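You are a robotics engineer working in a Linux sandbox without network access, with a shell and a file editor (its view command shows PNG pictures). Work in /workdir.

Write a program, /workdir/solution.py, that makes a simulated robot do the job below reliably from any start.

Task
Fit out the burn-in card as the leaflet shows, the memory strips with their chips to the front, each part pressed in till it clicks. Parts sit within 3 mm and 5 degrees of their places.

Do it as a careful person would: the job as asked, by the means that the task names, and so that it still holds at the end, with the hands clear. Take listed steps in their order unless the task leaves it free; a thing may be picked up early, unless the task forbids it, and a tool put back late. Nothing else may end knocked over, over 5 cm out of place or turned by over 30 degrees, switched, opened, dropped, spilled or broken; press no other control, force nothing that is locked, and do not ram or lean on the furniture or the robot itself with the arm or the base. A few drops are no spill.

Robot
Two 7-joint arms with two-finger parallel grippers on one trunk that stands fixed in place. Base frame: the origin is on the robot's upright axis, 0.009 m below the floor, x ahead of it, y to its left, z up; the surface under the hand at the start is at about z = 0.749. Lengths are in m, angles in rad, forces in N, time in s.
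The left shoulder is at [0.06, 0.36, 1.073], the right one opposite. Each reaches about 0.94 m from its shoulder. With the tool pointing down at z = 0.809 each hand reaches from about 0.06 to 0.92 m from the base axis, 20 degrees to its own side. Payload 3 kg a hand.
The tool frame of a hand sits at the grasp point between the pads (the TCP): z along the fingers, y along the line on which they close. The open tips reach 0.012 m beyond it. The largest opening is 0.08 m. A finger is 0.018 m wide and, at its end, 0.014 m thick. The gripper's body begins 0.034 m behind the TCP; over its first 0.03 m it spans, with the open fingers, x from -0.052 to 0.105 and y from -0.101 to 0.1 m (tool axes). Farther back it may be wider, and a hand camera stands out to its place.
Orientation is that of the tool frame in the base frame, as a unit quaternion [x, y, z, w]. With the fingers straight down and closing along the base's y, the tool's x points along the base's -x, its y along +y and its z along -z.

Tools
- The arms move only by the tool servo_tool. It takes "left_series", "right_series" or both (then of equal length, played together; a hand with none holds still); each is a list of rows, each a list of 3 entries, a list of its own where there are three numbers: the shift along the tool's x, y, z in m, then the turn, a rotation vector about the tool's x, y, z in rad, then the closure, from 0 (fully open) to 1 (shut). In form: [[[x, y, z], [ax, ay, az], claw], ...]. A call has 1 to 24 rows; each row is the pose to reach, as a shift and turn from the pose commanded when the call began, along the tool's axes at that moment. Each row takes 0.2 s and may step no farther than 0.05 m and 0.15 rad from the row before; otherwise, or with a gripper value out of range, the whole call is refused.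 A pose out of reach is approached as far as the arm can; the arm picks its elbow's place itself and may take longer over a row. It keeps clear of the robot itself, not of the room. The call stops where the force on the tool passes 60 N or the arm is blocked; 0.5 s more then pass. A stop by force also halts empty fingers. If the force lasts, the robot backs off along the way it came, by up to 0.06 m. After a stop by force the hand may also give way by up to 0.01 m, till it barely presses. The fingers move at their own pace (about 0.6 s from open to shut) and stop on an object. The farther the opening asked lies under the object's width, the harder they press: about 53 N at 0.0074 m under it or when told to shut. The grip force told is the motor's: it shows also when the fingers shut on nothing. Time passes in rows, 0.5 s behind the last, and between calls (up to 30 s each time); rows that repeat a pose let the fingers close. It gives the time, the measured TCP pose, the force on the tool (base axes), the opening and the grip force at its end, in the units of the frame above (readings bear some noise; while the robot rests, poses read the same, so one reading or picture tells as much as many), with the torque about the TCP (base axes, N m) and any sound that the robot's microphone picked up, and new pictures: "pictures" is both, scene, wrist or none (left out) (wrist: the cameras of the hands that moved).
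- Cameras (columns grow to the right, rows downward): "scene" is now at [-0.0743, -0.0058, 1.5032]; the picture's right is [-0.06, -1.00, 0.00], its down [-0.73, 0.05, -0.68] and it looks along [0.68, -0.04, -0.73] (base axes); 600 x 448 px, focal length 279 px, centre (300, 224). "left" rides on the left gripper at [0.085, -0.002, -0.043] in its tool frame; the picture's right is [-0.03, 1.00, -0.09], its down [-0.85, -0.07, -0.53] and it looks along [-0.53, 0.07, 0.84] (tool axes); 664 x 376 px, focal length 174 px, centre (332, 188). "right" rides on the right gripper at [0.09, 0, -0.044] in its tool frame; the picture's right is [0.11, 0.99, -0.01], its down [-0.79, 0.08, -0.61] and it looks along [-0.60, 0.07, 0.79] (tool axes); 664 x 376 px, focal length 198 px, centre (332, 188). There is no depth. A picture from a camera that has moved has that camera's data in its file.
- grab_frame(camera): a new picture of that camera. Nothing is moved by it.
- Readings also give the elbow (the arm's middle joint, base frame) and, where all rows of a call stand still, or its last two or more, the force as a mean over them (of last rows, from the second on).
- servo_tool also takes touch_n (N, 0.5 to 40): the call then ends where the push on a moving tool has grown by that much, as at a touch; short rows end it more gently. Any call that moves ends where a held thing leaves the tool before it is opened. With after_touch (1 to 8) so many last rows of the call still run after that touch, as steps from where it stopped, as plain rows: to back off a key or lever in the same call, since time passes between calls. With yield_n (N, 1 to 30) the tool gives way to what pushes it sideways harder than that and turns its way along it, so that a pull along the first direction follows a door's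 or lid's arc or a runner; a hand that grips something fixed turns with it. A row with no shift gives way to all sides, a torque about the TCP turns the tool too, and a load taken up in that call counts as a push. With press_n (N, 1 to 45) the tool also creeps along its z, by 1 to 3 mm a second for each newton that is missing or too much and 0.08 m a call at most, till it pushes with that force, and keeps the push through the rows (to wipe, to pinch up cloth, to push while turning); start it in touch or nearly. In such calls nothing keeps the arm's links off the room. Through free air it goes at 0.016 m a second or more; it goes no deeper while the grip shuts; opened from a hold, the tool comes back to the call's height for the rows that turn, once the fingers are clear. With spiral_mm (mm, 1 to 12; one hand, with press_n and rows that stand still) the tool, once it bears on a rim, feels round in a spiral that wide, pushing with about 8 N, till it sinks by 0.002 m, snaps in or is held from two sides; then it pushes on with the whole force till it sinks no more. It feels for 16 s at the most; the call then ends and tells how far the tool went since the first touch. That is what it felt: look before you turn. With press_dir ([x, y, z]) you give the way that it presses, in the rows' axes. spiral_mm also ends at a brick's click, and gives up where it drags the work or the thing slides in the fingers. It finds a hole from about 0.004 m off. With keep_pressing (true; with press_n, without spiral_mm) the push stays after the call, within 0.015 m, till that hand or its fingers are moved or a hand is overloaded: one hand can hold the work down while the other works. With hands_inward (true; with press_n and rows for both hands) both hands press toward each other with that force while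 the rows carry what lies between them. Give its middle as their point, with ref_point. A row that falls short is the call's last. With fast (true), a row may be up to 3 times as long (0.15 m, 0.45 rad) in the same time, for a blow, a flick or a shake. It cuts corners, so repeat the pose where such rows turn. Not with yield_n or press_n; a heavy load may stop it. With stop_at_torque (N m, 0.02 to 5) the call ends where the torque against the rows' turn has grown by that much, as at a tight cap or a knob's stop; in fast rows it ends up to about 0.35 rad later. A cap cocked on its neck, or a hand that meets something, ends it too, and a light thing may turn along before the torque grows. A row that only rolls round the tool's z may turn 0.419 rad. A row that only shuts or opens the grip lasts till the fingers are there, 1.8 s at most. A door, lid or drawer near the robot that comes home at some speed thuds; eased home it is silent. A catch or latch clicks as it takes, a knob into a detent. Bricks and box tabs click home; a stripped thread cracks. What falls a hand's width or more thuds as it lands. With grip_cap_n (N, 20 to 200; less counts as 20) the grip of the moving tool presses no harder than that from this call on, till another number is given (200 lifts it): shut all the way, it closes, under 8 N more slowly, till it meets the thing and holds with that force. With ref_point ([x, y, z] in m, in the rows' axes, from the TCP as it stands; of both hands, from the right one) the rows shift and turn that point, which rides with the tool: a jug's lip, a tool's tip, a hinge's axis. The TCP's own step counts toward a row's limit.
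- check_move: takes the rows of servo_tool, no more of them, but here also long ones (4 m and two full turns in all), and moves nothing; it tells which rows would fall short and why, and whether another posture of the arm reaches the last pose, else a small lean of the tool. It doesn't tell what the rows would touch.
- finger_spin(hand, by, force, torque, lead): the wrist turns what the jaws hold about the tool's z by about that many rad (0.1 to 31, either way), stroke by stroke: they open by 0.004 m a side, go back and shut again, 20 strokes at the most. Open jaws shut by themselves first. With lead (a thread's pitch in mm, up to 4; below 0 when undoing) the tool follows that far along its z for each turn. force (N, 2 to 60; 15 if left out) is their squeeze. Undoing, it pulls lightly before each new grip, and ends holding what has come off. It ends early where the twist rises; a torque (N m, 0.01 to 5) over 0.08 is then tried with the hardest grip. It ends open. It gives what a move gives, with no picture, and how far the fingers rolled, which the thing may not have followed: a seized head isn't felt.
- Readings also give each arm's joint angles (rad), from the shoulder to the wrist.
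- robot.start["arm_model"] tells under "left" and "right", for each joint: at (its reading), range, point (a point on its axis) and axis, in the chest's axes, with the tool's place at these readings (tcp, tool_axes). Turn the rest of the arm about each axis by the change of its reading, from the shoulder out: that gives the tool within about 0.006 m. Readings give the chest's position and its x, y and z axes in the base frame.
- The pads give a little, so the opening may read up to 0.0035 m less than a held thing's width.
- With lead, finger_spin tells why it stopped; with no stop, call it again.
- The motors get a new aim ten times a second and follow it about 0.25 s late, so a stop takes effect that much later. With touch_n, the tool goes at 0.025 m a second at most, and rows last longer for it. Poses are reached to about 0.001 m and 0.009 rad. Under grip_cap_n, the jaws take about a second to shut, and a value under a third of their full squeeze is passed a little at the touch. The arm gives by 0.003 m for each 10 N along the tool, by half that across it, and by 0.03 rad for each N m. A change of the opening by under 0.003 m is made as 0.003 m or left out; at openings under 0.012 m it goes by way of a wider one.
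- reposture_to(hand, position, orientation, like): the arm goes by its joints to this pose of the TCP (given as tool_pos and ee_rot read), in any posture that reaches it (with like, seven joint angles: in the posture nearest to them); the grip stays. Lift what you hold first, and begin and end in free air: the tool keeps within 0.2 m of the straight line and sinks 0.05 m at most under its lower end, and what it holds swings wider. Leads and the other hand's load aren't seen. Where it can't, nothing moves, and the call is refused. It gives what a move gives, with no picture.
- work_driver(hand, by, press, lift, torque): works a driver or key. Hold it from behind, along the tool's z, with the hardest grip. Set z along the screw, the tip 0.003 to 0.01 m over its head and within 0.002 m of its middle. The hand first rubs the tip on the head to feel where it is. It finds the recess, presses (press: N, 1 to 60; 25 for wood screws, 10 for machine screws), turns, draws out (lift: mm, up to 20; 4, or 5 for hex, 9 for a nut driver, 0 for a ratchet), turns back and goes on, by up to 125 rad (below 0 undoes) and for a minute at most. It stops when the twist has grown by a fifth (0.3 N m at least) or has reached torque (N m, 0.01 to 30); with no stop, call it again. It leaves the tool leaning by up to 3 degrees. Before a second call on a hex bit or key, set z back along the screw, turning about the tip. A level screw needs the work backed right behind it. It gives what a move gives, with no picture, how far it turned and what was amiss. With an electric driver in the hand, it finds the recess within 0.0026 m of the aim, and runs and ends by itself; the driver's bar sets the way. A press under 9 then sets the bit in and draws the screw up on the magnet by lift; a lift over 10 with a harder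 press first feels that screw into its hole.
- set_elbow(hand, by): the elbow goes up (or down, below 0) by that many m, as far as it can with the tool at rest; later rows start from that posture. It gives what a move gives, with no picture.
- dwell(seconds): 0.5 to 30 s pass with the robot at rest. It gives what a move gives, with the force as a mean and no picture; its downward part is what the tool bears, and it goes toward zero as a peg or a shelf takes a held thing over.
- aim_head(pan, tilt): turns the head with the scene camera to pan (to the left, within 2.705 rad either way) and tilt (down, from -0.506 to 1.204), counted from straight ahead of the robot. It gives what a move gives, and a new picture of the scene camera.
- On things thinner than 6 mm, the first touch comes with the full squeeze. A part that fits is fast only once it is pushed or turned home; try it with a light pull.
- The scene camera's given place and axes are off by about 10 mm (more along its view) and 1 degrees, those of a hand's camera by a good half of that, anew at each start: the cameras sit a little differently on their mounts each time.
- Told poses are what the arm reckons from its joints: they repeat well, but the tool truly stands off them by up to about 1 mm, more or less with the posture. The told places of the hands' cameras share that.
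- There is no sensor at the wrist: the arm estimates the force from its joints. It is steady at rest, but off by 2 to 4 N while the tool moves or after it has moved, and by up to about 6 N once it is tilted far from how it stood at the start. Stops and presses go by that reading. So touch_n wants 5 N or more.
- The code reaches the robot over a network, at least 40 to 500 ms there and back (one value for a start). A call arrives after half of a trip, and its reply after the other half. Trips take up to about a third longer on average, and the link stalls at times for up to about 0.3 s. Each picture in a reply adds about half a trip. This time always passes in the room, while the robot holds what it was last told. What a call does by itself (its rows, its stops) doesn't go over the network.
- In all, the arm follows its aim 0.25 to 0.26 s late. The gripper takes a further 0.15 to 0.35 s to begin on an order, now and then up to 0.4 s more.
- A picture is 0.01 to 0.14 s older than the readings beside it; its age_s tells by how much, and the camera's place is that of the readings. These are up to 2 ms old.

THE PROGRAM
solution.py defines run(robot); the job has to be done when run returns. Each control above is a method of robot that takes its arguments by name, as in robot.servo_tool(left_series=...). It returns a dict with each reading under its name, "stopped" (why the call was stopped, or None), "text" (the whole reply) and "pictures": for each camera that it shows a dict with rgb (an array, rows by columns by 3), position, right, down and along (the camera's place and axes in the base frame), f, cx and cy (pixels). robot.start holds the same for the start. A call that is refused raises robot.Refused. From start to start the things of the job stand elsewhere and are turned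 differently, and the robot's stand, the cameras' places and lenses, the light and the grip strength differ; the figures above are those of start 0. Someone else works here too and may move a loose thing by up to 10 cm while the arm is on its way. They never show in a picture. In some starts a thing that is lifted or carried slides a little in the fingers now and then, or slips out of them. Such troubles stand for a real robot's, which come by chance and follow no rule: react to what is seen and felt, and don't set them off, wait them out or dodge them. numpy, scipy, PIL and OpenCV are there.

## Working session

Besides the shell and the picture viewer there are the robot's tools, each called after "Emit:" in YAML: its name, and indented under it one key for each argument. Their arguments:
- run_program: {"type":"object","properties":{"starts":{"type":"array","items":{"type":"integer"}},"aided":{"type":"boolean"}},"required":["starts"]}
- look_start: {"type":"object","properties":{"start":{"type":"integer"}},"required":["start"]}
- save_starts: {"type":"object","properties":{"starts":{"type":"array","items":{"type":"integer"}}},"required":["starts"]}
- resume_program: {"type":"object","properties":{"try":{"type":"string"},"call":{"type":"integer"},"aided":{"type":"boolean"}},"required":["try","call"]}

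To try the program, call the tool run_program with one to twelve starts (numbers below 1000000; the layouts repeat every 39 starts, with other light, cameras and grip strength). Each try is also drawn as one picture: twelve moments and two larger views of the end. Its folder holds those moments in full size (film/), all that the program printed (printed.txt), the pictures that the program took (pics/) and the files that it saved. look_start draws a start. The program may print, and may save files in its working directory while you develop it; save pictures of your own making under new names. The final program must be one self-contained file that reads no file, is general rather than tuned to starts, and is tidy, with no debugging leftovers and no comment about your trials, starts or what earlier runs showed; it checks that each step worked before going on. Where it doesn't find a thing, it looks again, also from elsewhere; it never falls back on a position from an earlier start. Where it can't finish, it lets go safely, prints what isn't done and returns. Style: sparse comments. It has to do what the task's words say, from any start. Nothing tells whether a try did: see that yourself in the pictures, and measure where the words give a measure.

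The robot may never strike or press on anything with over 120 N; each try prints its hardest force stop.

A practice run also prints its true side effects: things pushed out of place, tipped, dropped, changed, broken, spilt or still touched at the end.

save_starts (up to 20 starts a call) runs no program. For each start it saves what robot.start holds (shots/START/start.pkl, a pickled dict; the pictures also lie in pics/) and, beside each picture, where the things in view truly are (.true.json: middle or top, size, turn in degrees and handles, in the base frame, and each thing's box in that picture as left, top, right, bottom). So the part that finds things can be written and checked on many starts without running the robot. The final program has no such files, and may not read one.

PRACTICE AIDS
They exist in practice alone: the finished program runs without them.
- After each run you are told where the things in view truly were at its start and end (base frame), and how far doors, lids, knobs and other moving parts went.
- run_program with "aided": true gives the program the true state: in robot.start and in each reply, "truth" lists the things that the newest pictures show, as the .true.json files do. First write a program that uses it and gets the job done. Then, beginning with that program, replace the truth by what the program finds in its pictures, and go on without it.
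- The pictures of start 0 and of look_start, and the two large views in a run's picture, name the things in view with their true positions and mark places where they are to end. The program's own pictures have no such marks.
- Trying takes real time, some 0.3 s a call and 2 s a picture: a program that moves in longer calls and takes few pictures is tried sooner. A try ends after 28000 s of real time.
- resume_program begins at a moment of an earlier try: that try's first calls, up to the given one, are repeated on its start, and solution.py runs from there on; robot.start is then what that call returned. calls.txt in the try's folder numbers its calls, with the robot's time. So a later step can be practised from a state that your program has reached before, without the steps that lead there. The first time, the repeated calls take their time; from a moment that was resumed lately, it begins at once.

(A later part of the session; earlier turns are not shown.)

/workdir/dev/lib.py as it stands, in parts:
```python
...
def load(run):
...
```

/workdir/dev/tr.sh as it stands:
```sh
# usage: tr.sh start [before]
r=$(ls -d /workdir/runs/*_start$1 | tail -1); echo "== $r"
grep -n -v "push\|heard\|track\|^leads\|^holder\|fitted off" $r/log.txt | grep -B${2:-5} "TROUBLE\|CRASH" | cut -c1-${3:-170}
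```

Emit:
run_program:
  starts: [3,2,4,5]
  aided: true

```text
start 3: the program ran to its end; ended at 1834 s after 1100 calls; force stops 1, the hardest at 60 N; side effects: none; picture: runs/022_start3/film.png
truly, at the start (base frame, m): memory strip middle [0.517, 0.22, 0.767], turned 169.0 degrees; memory strip middle [0.513, 0.198, 0.767], turned 169.0 degrees; memory strip middle [0.509, 0.176, 0.767], turned 169.0 degrees; memory strip middle [0.504, 0.152, 0.767], turned -11.0 degrees; flash carrier middle [0.419, -0.098, 0.758], turned 91.0 degrees; flash carrier middle [0.721, -0.049, 0.758], turned -74.0 degrees; heat sink middle [0.749, -0.334, 0.758], turned -145.0 degrees; orange relay middle [0.403, -0.29, 0.755], turned 127.0 degrees; blade fuse middle [0.754, -0.082, 0.749], turned 2.0 degrees; blade fuse middle [0.465, -0.107, 0.749], turned -178.0 degrees; bias link middle [0.608, -0.227, 0.757], turned 64.0 degrees; bias link middle [0.453, -0.169, 0.752], turned 138.0 degrees; memory strip holder middle [0.511, 0.186, 0.755], turned -101.0 degrees; spacer sleeve middle [0.599, 0.303, 0.787], turned -98.0 degrees; plug holder middle [0.654, -0.237, 0.755], turned -90.0 degrees; scorched contact block middle [0.579, -0.358, 0.761], turned -86.0 degrees
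truly, at the end (base frame, m): memory strip middle [0.62, 0.012, 0.776], turned -90.0 degrees; memory strip middle [0.597, 0.012, 0.776], turned -89.0 degrees; memory strip middle [0.644, 0.012, 0.776], turned -90.0 degrees; memory strip middle [0.667, 0.012, 0.776], turned -89.0 degrees; flash carrier middle [0.553, 0.062, 0.772], turned 90.0 degrees; flash carrier middle [0.553, 0.015, 0.772], turned 90.0 degrees; heat sink middle [0.554, -0.031, 0.772], turned -91.0 degrees; orange relay middle [0.659, -0.086, 0.776], turned -90.0 degrees; blade fuse middle [0.624, -0.086, 0.771], turned 90.0 degrees; blade fuse middle [0.598, -0.086, 0.771], turned 90.0 degrees; bias link middle [0.542, -0.081, 0.773], turned 90.0 degrees; bias link middle [0.569, -0.081, 0.774], turned 90.0 degrees; socket thumb nut middle [0.58, -0.489, 0.81], turned -72.0 degrees; pressure plate middle [0.592, -0.525, 0.798], turned -72.0 degrees; socket thumb nut middle [0.604, -0.561, 0.81], turned -72.0 degrees; guide frame middle [0.592, -0.525, 0.784], turned -72.0 degrees
fitted 12 calls 1100 pics 262 cpu 128 ["it wasn't found where a hand can take it", 'it has to be laid in the open first']

start 2: the program ran to its end; ended at 2072 s after 1363 calls; force stops 0; side effects: bi sink on the floor; picture: runs/022_start2/film.png
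truly, at the start (base frame, m): memory strip middle [0.63, 0.181, 0.755], turned -162.0 degrees; memory strip middle [0.637, 0.159, 0.755], turned -162.0 degrees; memory strip middle [0.644, 0.138, 0.755], turned -162.0 degrees; memory strip middle [0.651, 0.117, 0.755], turned -162.0 degrees; flash carrier middle [0.485, -0.203, 0.745], turned -149.0 degrees; flash carrier middle [0.65, -0.218, 0.75], turned -175.0 degrees; heat sink middle [0.822, 0.014, 0.745], turned -47.0 degrees; orange relay middle [0.845, -0.039, 0.742], turned 134.0 degrees; blade fuse middle [0.54, -0.056, 0.736], turned -96.0 degrees; blade fuse middle [0.554, -0.073, 0.736], turned 55.0 degrees; bias link middle [0.821, -0.127, 0.739], turned 57.0 degrees; bias link middle [0.567, -0.228, 0.739], turned -93.0 degrees; round sensor middle [0.663, 0.33, 0.756], turned -92.0 degrees; cube sensor middle [0.661, 0.276, 0.751], turned -92.0 degrees; memory strip holder middle [0.641, 0.147, 0.742], turned -72.0 degrees; clamp thumb nut middle [0.721, 0.272, 0.75], turned -92.0 degrees
truly, at the end (base frame, m): memory strip middle [0.739, -0.019, 0.764], turned -90.0 degrees; memory strip middle [0.716, -0.019, 0.764], turned -90.0 degrees; memory strip middle [0.692, -0.018, 0.765], turned -90.0 degrees; memory strip middle [0.763, -0.019, 0.764], turned -90.0 degrees; flash carrier middle [0.649, 0.032, 0.759], turned 90.0 degrees; flash carrier middle [0.649, -0.015, 0.759], turned 90.0 degrees; orange relay middle [0.753, -0.117, 0.763], turned 90.0 degrees; blade fuse middle [0.718, -0.117, 0.758], turned 89.0 degrees; blade fuse middle [0.692, -0.117, 0.758], turned 88.0 degrees; bias link middle [0.663, -0.111, 0.761], turned 90.0 degrees; bias link middle [0.637, -0.111, 0.76],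 turned 90.0 degrees; scorched contact block middle [0.62, -0.435, 0.748], turned -149.0 degrees; spare part pad middle [0.62, -0.435, 0.737]; socket thumb nut middle [0.715, -0.547, 0.794], turned -61.0 degrees; fixture plate middle [0.677, 0.472, 0.789], turned -91.0 degrees; pressure plate middle [0.733, -0.578, 0.783], turned -61.0 degrees
fitted 11 calls 1363 pics 374 cpu 158 ['it has to be laid in the open first', "it can't be fitted as it is held", "it wasn't found where a hand can take it", "it wasn't found where a hand can take it", 'it slipped out of the fingers', "it wasn't found where a hand can take it", "it wasn't found where a hand can take it"]

start 4: the program ran to its end; ended at 2012 s after 1218 calls; force stops 0; side effects: none; picture: runs/022_start4/film.png
truly, at the start (base frame, m): memory strip middle [0.621, 0.202, 0.767], turned -12.0 degrees; memory strip middle [0.616, 0.179, 0.767], turned -12.0 degrees; memory strip middle [0.612, 0.156, 0.767], turned -12.0 degrees; memory strip middle [0.607, 0.132, 0.767], turned -12.0 degrees; flash carrier middle [0.439, -0.179, 0.756], turned -64.0 degrees; flash carrier middle [0.486, -0.012, 0.756], turned 127.0 degrees; heat sink middle [0.746, -0.355, 0.756], turned 21.0 degrees; orange relay middle [0.684, -0.405, 0.753], turned 68.0 degrees; blade fuse middle [0.451, -0.265, 0.748], turned 145.0 degrees; blade fuse middle [0.438, -0.316, 0.748], turned -138.0 degrees; bias link middle [0.497, 0.05, 0.75], turned -75.0 degrees; bias link middle [0.621, -0.34, 0.75], turned 72.0 degrees; memory strip holder middle [0.614, 0.168, 0.754], turned -102.0 degrees; spacer sleeve middle [0.683, 0.287, 0.786], turned -83.0 degrees; clamp thumb nut middle [0.625, 0.279, 0.76],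 turned -83.0 degrees; cube sensor middle [0.569, 0.274, 0.763], turned -83.0 degrees
truly, at the end (base frame, m): memory strip middle [0.62, -0.033, 0.776], turned -95.0 degrees; memory strip middle [0.645, -0.035, 0.776], turned -95.0 degrees; memory strip middle [0.67, -0.038, 0.776], turned -95.0 degrees; memory strip middle [0.694, -0.04, 0.776], turned -95.0 degrees; flash carrier middle [0.58, 0.024, 0.772], turned -95.0 degrees; flash carrier middle [0.575, -0.025, 0.772], turned 85.0 degrees; heat sink middle [0.571, -0.074, 0.772], turned 85.0 degrees; orange relay middle [0.676, -0.142, 0.775], turned -95.0 degrees; blade fuse middle [0.639, -0.139, 0.77], turned -95.0 degrees; blade fuse middle [0.612, -0.136, 0.77], turned 85.0 degrees; bias link middle [0.554, -0.125, 0.773], turned 85.0 degrees; bias link middle [0.583, -0.128, 0.773], turned 85.0 degrees; socket thumb nut middle [0.501, -0.557, 0.808], turned -96.0 degrees; pressure plate middle [0.497, -0.594, 0.796], turned -96.0 degrees; socket thumb nut middle [0.493, -0.632, 0.808], turned -96.0 degrees; guide frame middle [0.497, -0.594, 0.782], turned -96.0 degrees
fitted 12 calls 1218 pics 291 cpu 141 ['it slipped out of the fingers', "it can't be made out in the fingers", "it wasn't found where a hand can take it", 'the arm was held up', 'the arm was held up', "it can't be fitted as it is held"]

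start 5: the program ran to its end; ended at 1512 s after 842 calls; force stops 0; side effects: none; picture: runs/022_start5/film.png
truly, at the start (base frame, m): memory strip middle [0.686, 0.318, 0.768], turned 177.0 degrees; memory strip middle [0.684, 0.294, 0.768], turned 177.0 degrees; memory strip middle [0.683, 0.271, 0.768], turned 177.0 degrees; memory strip middle [0.682, 0.247, 0.768], turned 177.0 degrees; flash carrier middle [0.706, -0.233, 0.757], turned 52.0 degrees; flash carrier middle [0.839, 0.016, 0.757], turned -135.0 degrees; heat sink middle [0.793, -0.068, 0.757], turned -132.0 degrees; orange relay middle [0.782, -0.198, 0.754], turned 66.0 degrees; blade fuse middle [0.65, -0.227, 0.749], turned -115.0 degrees; blade fuse middle [0.688, -0.308, 0.749], turned -143.0 degrees; bias link middle [0.645, -0.079, 0.757], turned -16.0 degrees; bias link middle [0.589, -0.207, 0.751], turned -17.0 degrees; socket thumb nut middle [0.644, -0.419, 0.805], turned -154.0 degrees; scorched contact block middle [0.585, -0.287, 0.76], turned -99.0 degrees; socket thumb nut middle [0.58, -0.45, 0.805], turned -154.0 degrees; memory strip holder middle [0.684, 0.281, 0.755], turned -93.0 degrees
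truly, at the end (base frame, m): memory strip middle [0.738, 0.082, 0.777], turned -98.0 degrees; memory strip middle [0.689, 0.088, 0.777], turned -98.0 degrees; memory strip middle [0.762, 0.078, 0.777], turned -97.0 degrees; memory strip middle [0.713, 0.085, 0.777], turned -98.0 degrees; flash carrier middle [0.651, 0.147, 0.773], turned 83.0 degrees; flash carrier middle [0.644, 0.098, 0.773], turned -98.0 degrees; heat sink middle [0.637, 0.05, 0.773], turned 82.0 degrees; orange relay middle [0.739, -0.023, 0.776], turned 82.0 degrees; blade fuse middle [0.702, -0.018, 0.771], turned -98.0 degrees; blade fuse middle [0.675, -0.014, 0.771], turned 83.0 degrees; bias link middle [0.619, -0.001, 0.774], turned 82.0 degrees; bias link middle [0.646, -0.004, 0.774], turned 82.0 degrees; socket thumb nut middle [0.58, -0.45, 0.805], turned -154.0 degrees; pressure plate middle [0.612, -0.434, 0.794], turned -154.0 degrees; guide frame middle [0.612, -0.434, 0.781], turned -154.0 degrees; new contact block middle [0.612, -0.434, 0.768], turned -154.0 degrees
fitted 12 calls 842 pics 204 cpu 107 ['it has to be laid in the open first']
```

```bash
cd /workdir && sh dev/tr.sh 3 3 170; sh dev/tr.sh 2 7 170;  sh dev/tr.sh 4 9 190
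```

```text
== /workdir/runs/022_start3
87:  locate [381.67 -286.03 781.15] 0.05 off [-48.7 7. -23.3] yaw -22 tilt 90/0
88:  locate [418.69 -93.92 757.3] 0.41 off [-85.7 -185.1 -5.1] yaw 32 tilt 90/180
89:  locate [723.93 -50.1 757.95] 0.29 off [-390.3 -228.9 -5.7] yaw 21 tilt 90/167
90:TROUBLE it wasn't found where a hand can take it
--
136:  confirm [0.19 -0.46 -0.01 0.16] 0.78
137:  down True -3.0 [-2. -1. 2.8]
138:  closed 18.2 17.0 16.4 [-1.1 -0.4 -0.8]
139:TROUBLE it has to be laid in the open first
== /workdir/runs/022_start2
74:  reposture left [-0.24 0.06 -0.04 2.26 -0.1 1.16 -0.23]
75:   -> [-0.24 0.05 -0.04 2.27 -0.1 1.16 -0.22]
76:  locate [847.79 -36.83 742.3] 0.78 off [-0.7 -0.2 -0.4] yaw 0 tilt 90/92
77:  pick right 16.2 rough w 29 tilt 30 grip [1.39 6.79 -4.05] off [-0.7 -0.2 -0.4] yaw 0 tilt 90/92
78:  confirm [-0.58 -0.4 0.03 0.14] 0.78
79:  down True 0.5 [0.6 -0.2 1.4]
80:  closed 29.4 28.6 26.9 [1.1 -0.2 0.5]
81:TROUBLE it has to be laid in the open first
--
110:  locate [537.16 -55.17 735.94] 0.75 off [-0.3 -0.5 0.1] yaw 1 tilt 87/90
111:  pick left 10.5 w 17 tilt 0 grip [0. -10. 0.] off [-0.3 -0.5 0.1] yaw 1 tilt 87/90
112:  confirm [-0.76 -0.13 0.06 0.11] 0.62
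113:  down True 0.9 [0. -0.6 -0.3]
114:  closed 17.2 16.7 26.8 [-0.2 -0.5 -0.3]
115:  seat cost [inf inf]
116:  offers [None, None, None, None, None, None] 0
117:TROUBLE it can't be fitted as it is held
--
131:   -> [-0.24 0.05 -0.04 2.27 -0.1 1.16 -0.22]
134:  touch (0, 0) [-0.8 1.1 1.8 0.3 0.1 -0.3] [0. 3. 4.2] off [0.5 -0.7 -1.1] yaw -0 tilt 3/0
139:  pressed True [-0.3 1.3 0.4 0.4 0. -0.4]
141:fuse (83, -5, 7.8) t 912.6
142:  locate [654.32 -228.8 753.12] 0.26 off [63.7 111.8 1.7] yaw 82 tilt 0/180
143:  locate [814.78 -124.25 743.39] 0.39 off [-95. 6.1 12.3] yaw 32 tilt 0/138
144:  locate [860. -41.96 756.29] 0.01 off [-140.1 -74.3 4.1] yaw 57 tilt 0/40
145:TROUBLE it wasn't found where a hand can take it
--
201:  seat cost [inf 2.05]
204:  touch (0, 0) [3.1 -0.6 5.4 -0.1 0.3 0.2] [0.5 0.1 -0.5] off [-0.5 0.8 -0.3] yaw 0 tilt 0/0
205:  touch (0, -1.2) [-0.2 -0.3 1.5 0.1 0.1 0.2] [1.5 -1. 3.3] off [-0.2 0.4 -0.4] yaw -1 tilt 0/0
211:  pressed True [-0.2 -0.5 0.3 0. 0. 0.2]
213:sink (24, -52, 5.9) t 1348.6
215:  locate [850.21 75.15 744.83] 0.5 off [-2.2 -2.1 0.2] yaw 1 tilt 0/9
216:  locate [641.53 -201.24 753.09] 0.14 off [206.5 274.2 -8.1] yaw -31 tilt 0/90
217:TROUBLE it wasn't found where a hand can take it
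--
223:  confirm [-0.33 0.56 -0. 0.45] 0.65
224:  down False 0.0 [0.9 -0.2 0.]
225:  closed 26.4 25.3 26.7 [1. -0.2 0.1]
226:  seat cost [3.71 inf]
228:  reposture left [-1.04 0.06 0.76 2.27 -0.15 1.16 -0.18]
229:   -> [-0.24 0.05 -0.04 2.27 -0.1 1.17 -0.22]
231:  lost at [483. 401. 1069.]
232:TROUBLE it slipped out of the fingers
233:sink (24, -52, 5.9) t 1580.5
235:  locate [470.95 394.09 759.58] 0.0 off [100. 6.9 -751.6] yaw 4 tilt 90/118
236:  locate [691.67 -44.11 765.16] 0.28 off [-120.7 445.1 -757.2] yaw 31 tilt 90/42
237:TROUBLE it wasn't found where a hand can take it
238:sink (24, -52, 5.9) t 1628.5
241:  locate [767.13 5.49 747.78] 0.22 off [-196.1 395.5 -739.8] yaw 31 tilt 90/18
242:TROUBLE it wasn't found where a hand can take it
== /workdir/runs/022_start4
27:  strip [0.3 0.4 -0.5 -0. -0. 0.5] 0.56 off [0.6 -1.5 0.3] yaw -0 tilt 2/0
28:  strip [0.3 -0.1 -0.5 -0. -0. 0.] 0.69 off [0.1 0.4 0.2] yaw 0 tilt 2/0
29:  pick right 1.4 w 2 tilt 0 grip [0. 0. 10.] off [0.3 0. 0.3] yaw 0 tilt 2/0
30:  confirm [0.12 0.51 -0.01 0.04] 0.48
31:  down False 0.0 [-1.2 -0.8 -1.3]
32:  closed 2.4 2.2 24.0 [-1.6 -0.5 -1.3]
33:  change 0.001
34:  seat cost [0.64]
36:  lost at [669. -38. 831.]
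37:TROUBLE it slipped out of the fingers
--
44:  down False 0.0 [0.3 1.1 -0.2]
45:  closed 2.4 2.1 23.6 [0.3 1.5 0.]
46:  change 0.0
47:  seat cost [0.68]
51:! left [440. -40. 866.] stopped in row 11 (left hand): the held thing left the tool; the commanded pose is now the measured one []
52:  held left [0.1 0.2 -0.5 -1.8 0.1 0.1] 0.8 off [-32.5 -66. -114.7] yaw -28 tilt 90/71
53:  seat cost [0.67]
56:  touch (0, 0) [1.3 -0.1 14.6 0.1 -0. 0.2] [-0.3 -1.7 -3.9] off [-2.1 -0.5 -14.7] yaw -0 tilt 1/0
57:  held left [-11.9 0.1 -1.5 -0.4 -3.9 -0.2] 0.14 off [-30.9 -63.1 -126.8] yaw -24 tilt 90/74
58:TROUBLE it can't be made out in the fingers
--
79:  confirm [0.08 0.06 0.01 0.11] 0.62
80:  down False 0.0 [0. 0.3 0.8]
81:  closed 2.4 2.0 23.7 [0. 0.4 0.8]
82:  change 0.0
83:  seat cost [0.73]
86:  touch (0, 0) [1.6 0.7 5.4 -0.2 -0.1 -0.1] [0. -0.4 -0.3] off [0.3 -0.3 0.5] yaw -0 tilt 0/0
90:  pressed True [0. -0.1 -0.7 -0.2 0.2 -0.1]
92:strip (-22, -5, 8.1) t 695.8
93:  locate [679.96 -38.4 782.13] 0.48 off [-11. 0.4 -6.2] yaw -179 tilt 0/133
94:TROUBLE it wasn't found where a hand can take it
--
104:  seat cost [inf]
105:check 7 [397. 38. 123.] left hand would fall short: row 6, 7 (row 6: joint 5, 7 at its end (1 is at the shoulder); short by 0.016 m and 0.244 rad; no clea
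106:  meeting [25. 0. 70.] [None, None, None, None, 1.5, None] [-3.42 0. 9.4] [0.34 0. -0.94]
107:! left [488. -2. 832.] None ['left hand out of reach, approached as far as the arm can: row 12 (row 12: joint 5 at its end (1 is at the shoulder); short by 0.004 m and 0.035 rad)']
108:! left [488. -2. 832.] None ['left hand out of reach, approached as far as the arm can: row 4 (row 4: joint 5 at its end (1 is at the shoulder); short by 0.005 m and 0.017 rad)']
109:  reposture left [-1.69 0.63 1.52 2.21 -0.66 1.38 0.23]
110:   -> [-0.25 0.05 -0.03 2.27 -0.1 1.16 -0.22]
111:! left [488. -2. 832.] None ['left hand out of reach, approached as far as the arm can: row 8 (row 8: joint 2, 5 at its end (1 is at the shoulder); short by 0.006 m and 0.017 rad)']
112:! left [488. -2. 832.] None ['left hand out of reach, approached as far as the arm can: row 4 (row 4: joint 2, 5 at its end (1 is at the shoulder); short by 0.006 m and 0.017 rad)']
113:TROUBLE the arm was held up
--
121:  closed 29.7 29.7 19.4 [-1. -0.4 2.8]
122:  seat cost [inf]
123:check 7 [398. 38. 123.] left hand would fall short: row 5, 6, 7 (row 5: joint 2, 7 at its end (1 is at the shoulder); short by 0.004 m and 0.471 rad; no c
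124:  meeting [25. 0. 70.] [None, None, None, None, 1.5, None] [-3.42 0. 9.4] [0.34 0. -0.94]
125:! left [487. -3. 831.] None ['left hand out of reach, approached as far as the arm can: row 21 (row 21: joint 2, 5 at its end (1 is at the shoulder); short by 0.006 m and 0.017 rad)']
126:! left [487. -3. 831.] None ['left hand out of reach, approached as far as the arm can: row 4 (row 4: joint 2, 5 at its end (1 is at the shoulder); short by 0.007 m and 0.017 rad)']
127:  reposture left [1.14 1.19 -1.67 2.19 0.91 1.61 -1.03]
128:   -> [-0.04 0.06 -0.24 2.27 -0.09 1.16 -0.23]
129:! left [487. -3. 831.] None ['left hand out of reach, approached as far as the arm can: row 2 (row 2: joint 2, 5 at its end (1 is at the shoulder); short by 0.003 m and 0.035 rad)']
130:TROUBLE the arm was held up
--
204:  reposture left [0.43 0.07 -0.71 2.27 -0.06 1.16 -0.26]
205:   -> [-0.16 0.05 -0.12 2.27 -0.09 1.16 -0.23]
206:  locate [436.11 -313.23 747.81] 0.76 off [-0.3 -0.3 0.2] yaw 0 tilt 87/90
207:  pick right 11.7 w 18 tilt 20 grip [0. 11.89 -0.07] off [-0.3 -0.3 0.2] yaw 0 tilt 87/90
208:  confirm [0.1 -0.47 0. -0.07] 0.75
209:  down True 0.3 [-0.8 -1.7 2.8]
210:  closed 18.0 17.6 23.8 [-0.3 -2. 0.7]
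211:  seat cost [inf inf]
212:  offers [None, None, None, None, None, None] 0
213:TROUBLE it can't be fitted as it is held
```

```bash
cd /workdir && sed -n '34,104p' runs/022_start4/log.txt | grep -v "push" | cut -c1-170; sed -n '213,232p' runs/022_start2/log.txt | cut -c1-170; python3 - <<'E'
import pickle,numpy as np
np.set_printoptions(suppress=True,precision=2,linewidth=200)
Q=pickle.load(open('runs/022_start4/q.pkl','rb'))
for q in Q:
    if 50<=q[1]<=58: print(q[0],q[1],round(q[2],1),(q[4][10:13]*1000).round(),q[4][17]*1000)
E
for s in 2 3 4 5; do grep "track" runs/022_start$s/log.txt | sed 's/.*\] \[//' | awk '{m=$1; if($2>m)m=$2; printf "%s ", m}'; echo; done
```

```text
  seat cost [0.64]
  track [0.2 -0.15 0.1 0.13] [0.63 0.64 0.64]
  lost at [669. -38. 831.]
TROUBLE it slipped out of the fingers
strip (-22, 45, 8.1) t 345.1
  locate [624.53 -20.38 768.54] 0.36 off [44.6 -17.6 14.4] yaw 178 tilt 1/15
  strip [0.4 -0.7 -0.5 -0. -0. 0.3] 0.52 off [-0.2 0.6 0.3] yaw -0 tilt 2/0
  strip [0.3 0.1 -0.5 -0. -0. 0.2] 0.71 off [0.3 0.2 0.3] yaw 0 tilt 3/0
  pick left 2.5 w 2 tilt 0 grip [0. 0. 12.8] off [0.3 0.2 0.3] yaw 0 tilt 3/0
  confirm [-0.28 0.8 -0.03 0.32] 0.41
  down False 0.0 [0.3 1.1 -0.2]
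  closed 2.4 2.1 23.6 [0.3 1.5 0.]
  change 0.0
  seat cost [0.68]
  track [-0.02 -0.02 0.11 0.33] [0.51 0.51 0.51]
  track [0.14 -0.09 0.05 -0.04] [0.54 0.54 0.54]
  heard snap
! left [440. -40. 866.] stopped in row 11 (left hand): the held thing left the tool; the commanded pose is now the measured one []
  held left [0.1 0.2 -0.5 -1.8 0.1 0.1] 0.8 off [-32.5 -66. -114.7] yaw -28 tilt 90/71
  seat cost [0.67]
  track [0.12 0.36 -0.28 0.05] [0.49 0.49 0.49]
  track [0.01 -0.3 0.22 -0.08] [0.51 0.51 0.51]
  touch (0, 0) [1.3 -0.1 14.6 0.1 -0. 0.2] [-0.3 -1.7 -3.9] off [-2.1 -0.5 -14.7] yaw -0 tilt 1/0
  held left [-11.9 0.1 -1.5 -0.4 -3.9 -0.2] 0.14 off [-30.9 -63.1 -126.8] yaw -24 tilt 90/74
TROUBLE it can't be made out in the fingers
strip (-22, 45, 8.1) t 525.2
  strip [-0.2 -1. -2.1 -0. 0. 0.4] 0.75 off [-0.8 -0.1 0.9] yaw -0 tilt 1/0
  pick left 0.8 w 2 tilt 0 grip [0. 0. 8.] off [-0.8 -0.1 0.9] yaw -0 tilt 1/0
  confirm [0.97 0.2 -0.03 0.57] 0.49
  down False 0.0 [-1. 0.9 0.3]
  closed 2.4 2.4 24.1 [-5.2 1.6 1.2]
  heard pop
  change 0.0
  seat cost [0.57]
  track [-0.19 -0.01 -0.23 -0.01] [0.54 0.54 0.56]
  track [-0. -0.12 -0.03 0.03] [0.56 0.56 0.56]
  touch (0, 0) [-0.2 -0.2 4.2 0. 0.2 -0.2] [-3.2 0.2 1.3] off [-0.3 -0.2 1.] yaw -0 tilt 0/0
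  heard snap
  pressed True [-0.1 -0.4 -0.7 -0.1 0.1 -0.2]
  fitted off [-0.6 -0.4 0.2] yaw -0 tilt 1/0
strip (-22, 20, 8.1) t 617.0
  strip [0.5 0.1 -0.5 -0. -0. 0.1] 0.53 off [-0.2 -0.2 0.3] yaw 0 tilt 2/0
  pick left 4.8 w 2 tilt 0 grip [0. 0. 16.] off [-0.2 -0.2 0.3] yaw 0 tilt 2/0
  confirm [0.08 0.06 0.01 0.11] 0.62
  down False 0.0 [0. 0.3 0.8]
  closed 2.4 2.0 23.7 [0. 0.4 0.8]
  change 0.0
  seat cost [0.73]
  track [0.02 0.03 0.23 -0.11] [0.53 0.53 0.54]
  track [0.11 0.14 0.03 0.01] [0.51 0.51 0.53]
  touch (0, 0) [1.6 0.7 5.4 -0.2 -0.1 -0.1] [0. -0.4 -0.3] off [0.3 -0.3 0.5] yaw -0 tilt 0/0
  heard snap
  pressed True [0. -0.1 -0.7 -0.2 0.2 -0.1]
  fitted off [-0. -0.6 -0.1] yaw -0 tilt 2/0
strip (-22, -5, 8.1) t 695.8
  locate [679.96 -38.4 782.13] 0.48 off [-11. 0.4 -6.2] yaw -179 tilt 0/133
TROUBLE it wasn't found where a hand can take it
strip (-22, -5, 8.1) t 721.8
holder [603.57 -249.48 746.4] 0.59 28
  reposture left [0.27 0.07 -0.56 2.26 -0.07 1.16 -0.25]
   -> [-0.17 0.05 -0.11 2.26 -0.1 1.16 -0.23]
  locate [408.19 -118.09 746.79] 0.94 off [-0.2 0.1 0.1] yaw -0 tilt 90/90
  pick left 6.4 w 30 tilt 0 grip [45. 10. 0.] off [-0.2 0.1 0.1] yaw -0 tilt 90/90
  confirm [0.23 0.64 0.07 0.14] 0.93
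  down True 1.0 [1.3 0. 1.5]
  closed 29.7 29.7 17.9 [1.6 0.1 3.1]
  seat cost [inf]
sink (24, -52, 5.9) t 1348.6
leads [([851.0, 73.0], 0.66), ([688.0, -245.0], 0.28), ([647.0, -219.0], 0.4), ([706.0, 32.0], 0.3), ([690.0, 143.0], 0.26)]
  locate [850.21 75.15 744.83] 0.5 off [-2.2 -2.1 0.2] yaw 1 tilt 0/9
  locate [641.53 -201.24 753.09] 0.14 off [206.5 274.2 -8.1] yaw -31 tilt 0/90
TROUBLE it wasn't found where a hand can take it
sink (24, -52, 5.9) t 1424.9
holder [714.36 -212.8 734.88] 0.44 28
leads [([850.0, 73.0], 0.65), ([689.0, -246.0], 0.25), ([636.0, -247.0], 0.27), ([694.0, 147.0], 0.26), ([697.0, -47.0], 0.47)]
  locate [851.89 75.19 746.3] 0.59 off [-3.9 -2.2 -1.3] yaw 1 tilt 0/0
  pick left 10.2 w 26 tilt 20 grip [-4.96 0. 13.63] off [-3.9 -2.2 -1.3] yaw 1 tilt 0/0
  confirm [-0.33 0.56 -0. 0.45] 0.65
  down False 0.0 [0.9 -0.2 0.]
  closed 26.4 25.3 26.7 [1. -0.2 0.1]
  seat cost [3.71 inf]
  track [-0.11 -0.46 -0.19 0.28] [0.34 0.34 0.34]
  reposture left [-1.04 0.06 0.76 2.27 -0.15 1.16 -0.18]
   -> [-0.24 0.05 -0.04 2.27 -0.1 1.17 -0.22]
  heard thud
  lost at [483. 401. 1069.]
TROUBLE it slipped out of the fingers
295 50 437.6 [669. -37. 808.] 2.1
296 50 438.8 [670. -37. 808.] 2.1
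297 50 440.0 [670. -37. 808.] 2.1
298 50 441.8 [669. -37. 827.] 2.1
299 50 447.2 [534. -39. 852.] 2.1
300 50 451.6 [440. -40. 866.] 2.1
301 50 457.1 [440. -40. 866.] 2.1
302 50 458.9 [440. -40. 866.] 2.1
304 50 462.0 [440. -40. 866.] 2.1
306 50 465.2 [439. -40. 866.] 2.1
308 50 468.1 [440. -39. 865.] 0.0
310 51 469.9 [440. -39. 865.] 0.0
312 53 476.4 [440. -39. 865.] 0.0
313 53 477.2 [440. -39. 865.] 0.0
314 53 480.8 [670. -37. 846.] 0.0
316 54 484.0 [670. -37. 807.] 0.0
318 55 485.6 [670. -37. 803.] 0.0
319 55 486.6 [671. -37. 803.] 0.0
320 55 488.6 [672. -37. 803.] 0.0
321 55 490.4 [671. -37. 803.] 0.0
322 55 492.3 [671. -37. 803.] 0.0
323 55 494.1 [671. -37. 803.] 0.0
324 56 497.4 [671. -36. 828.] 0.0
325 56 502.9 [531. -38. 850.] 0.0
326 56 507.1 [441. -40. 866.] 0.0
327 56 512.5 [441. -40. 866.] 0.0
328 56 514.3 [441. -40. 866.] 0.0
330 56 517.5 [440. -40. 866.] 0.0
332 56 520.4 [440. -40. 866.] 0.0
334 56 523.4 [440. -40. 866.] 0.0
336 56 525.2 [440. -40. 866.] 0.0
0.54 0.49 0.4 0.43 0.41 0.36 0.39 0.36 0.62 0.55 0.5 0.48 0.51 0.46 0.41 0.39 0.51 0.48 0.34 0.4 0.37 0.43 0.38 
0.61 0.59 0.55 0.57 0.51 0.49 0.51 0.47 0.49 0.51 0.54 0.52 0.56 0.51 0.49 0.49 0.55 0.52 0.48 0.48 0.47 0.4 0.53 0.5 0.55 0.54 0.5 0.49 
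0.72 0.64 0.64 0.51 0.54 0.49 0.51 0.54 0.56 0.53 0.51 0.59 0.54 0.52 0.43 0.59 0.57 0.57 0.58 0.49 0.52 0.51 0.51 0.6 0.56 0.59 0.52 0.62 0.54 
0.54 0.54 0.53 0.49 0.52 0.47 0.48 0.45 0.53 0.48 0.46 0.47 0.54 0.45 0.6 0.59 0.52 0.53 0.57 0.53 0.57 0.58 0.68 0.64 
```

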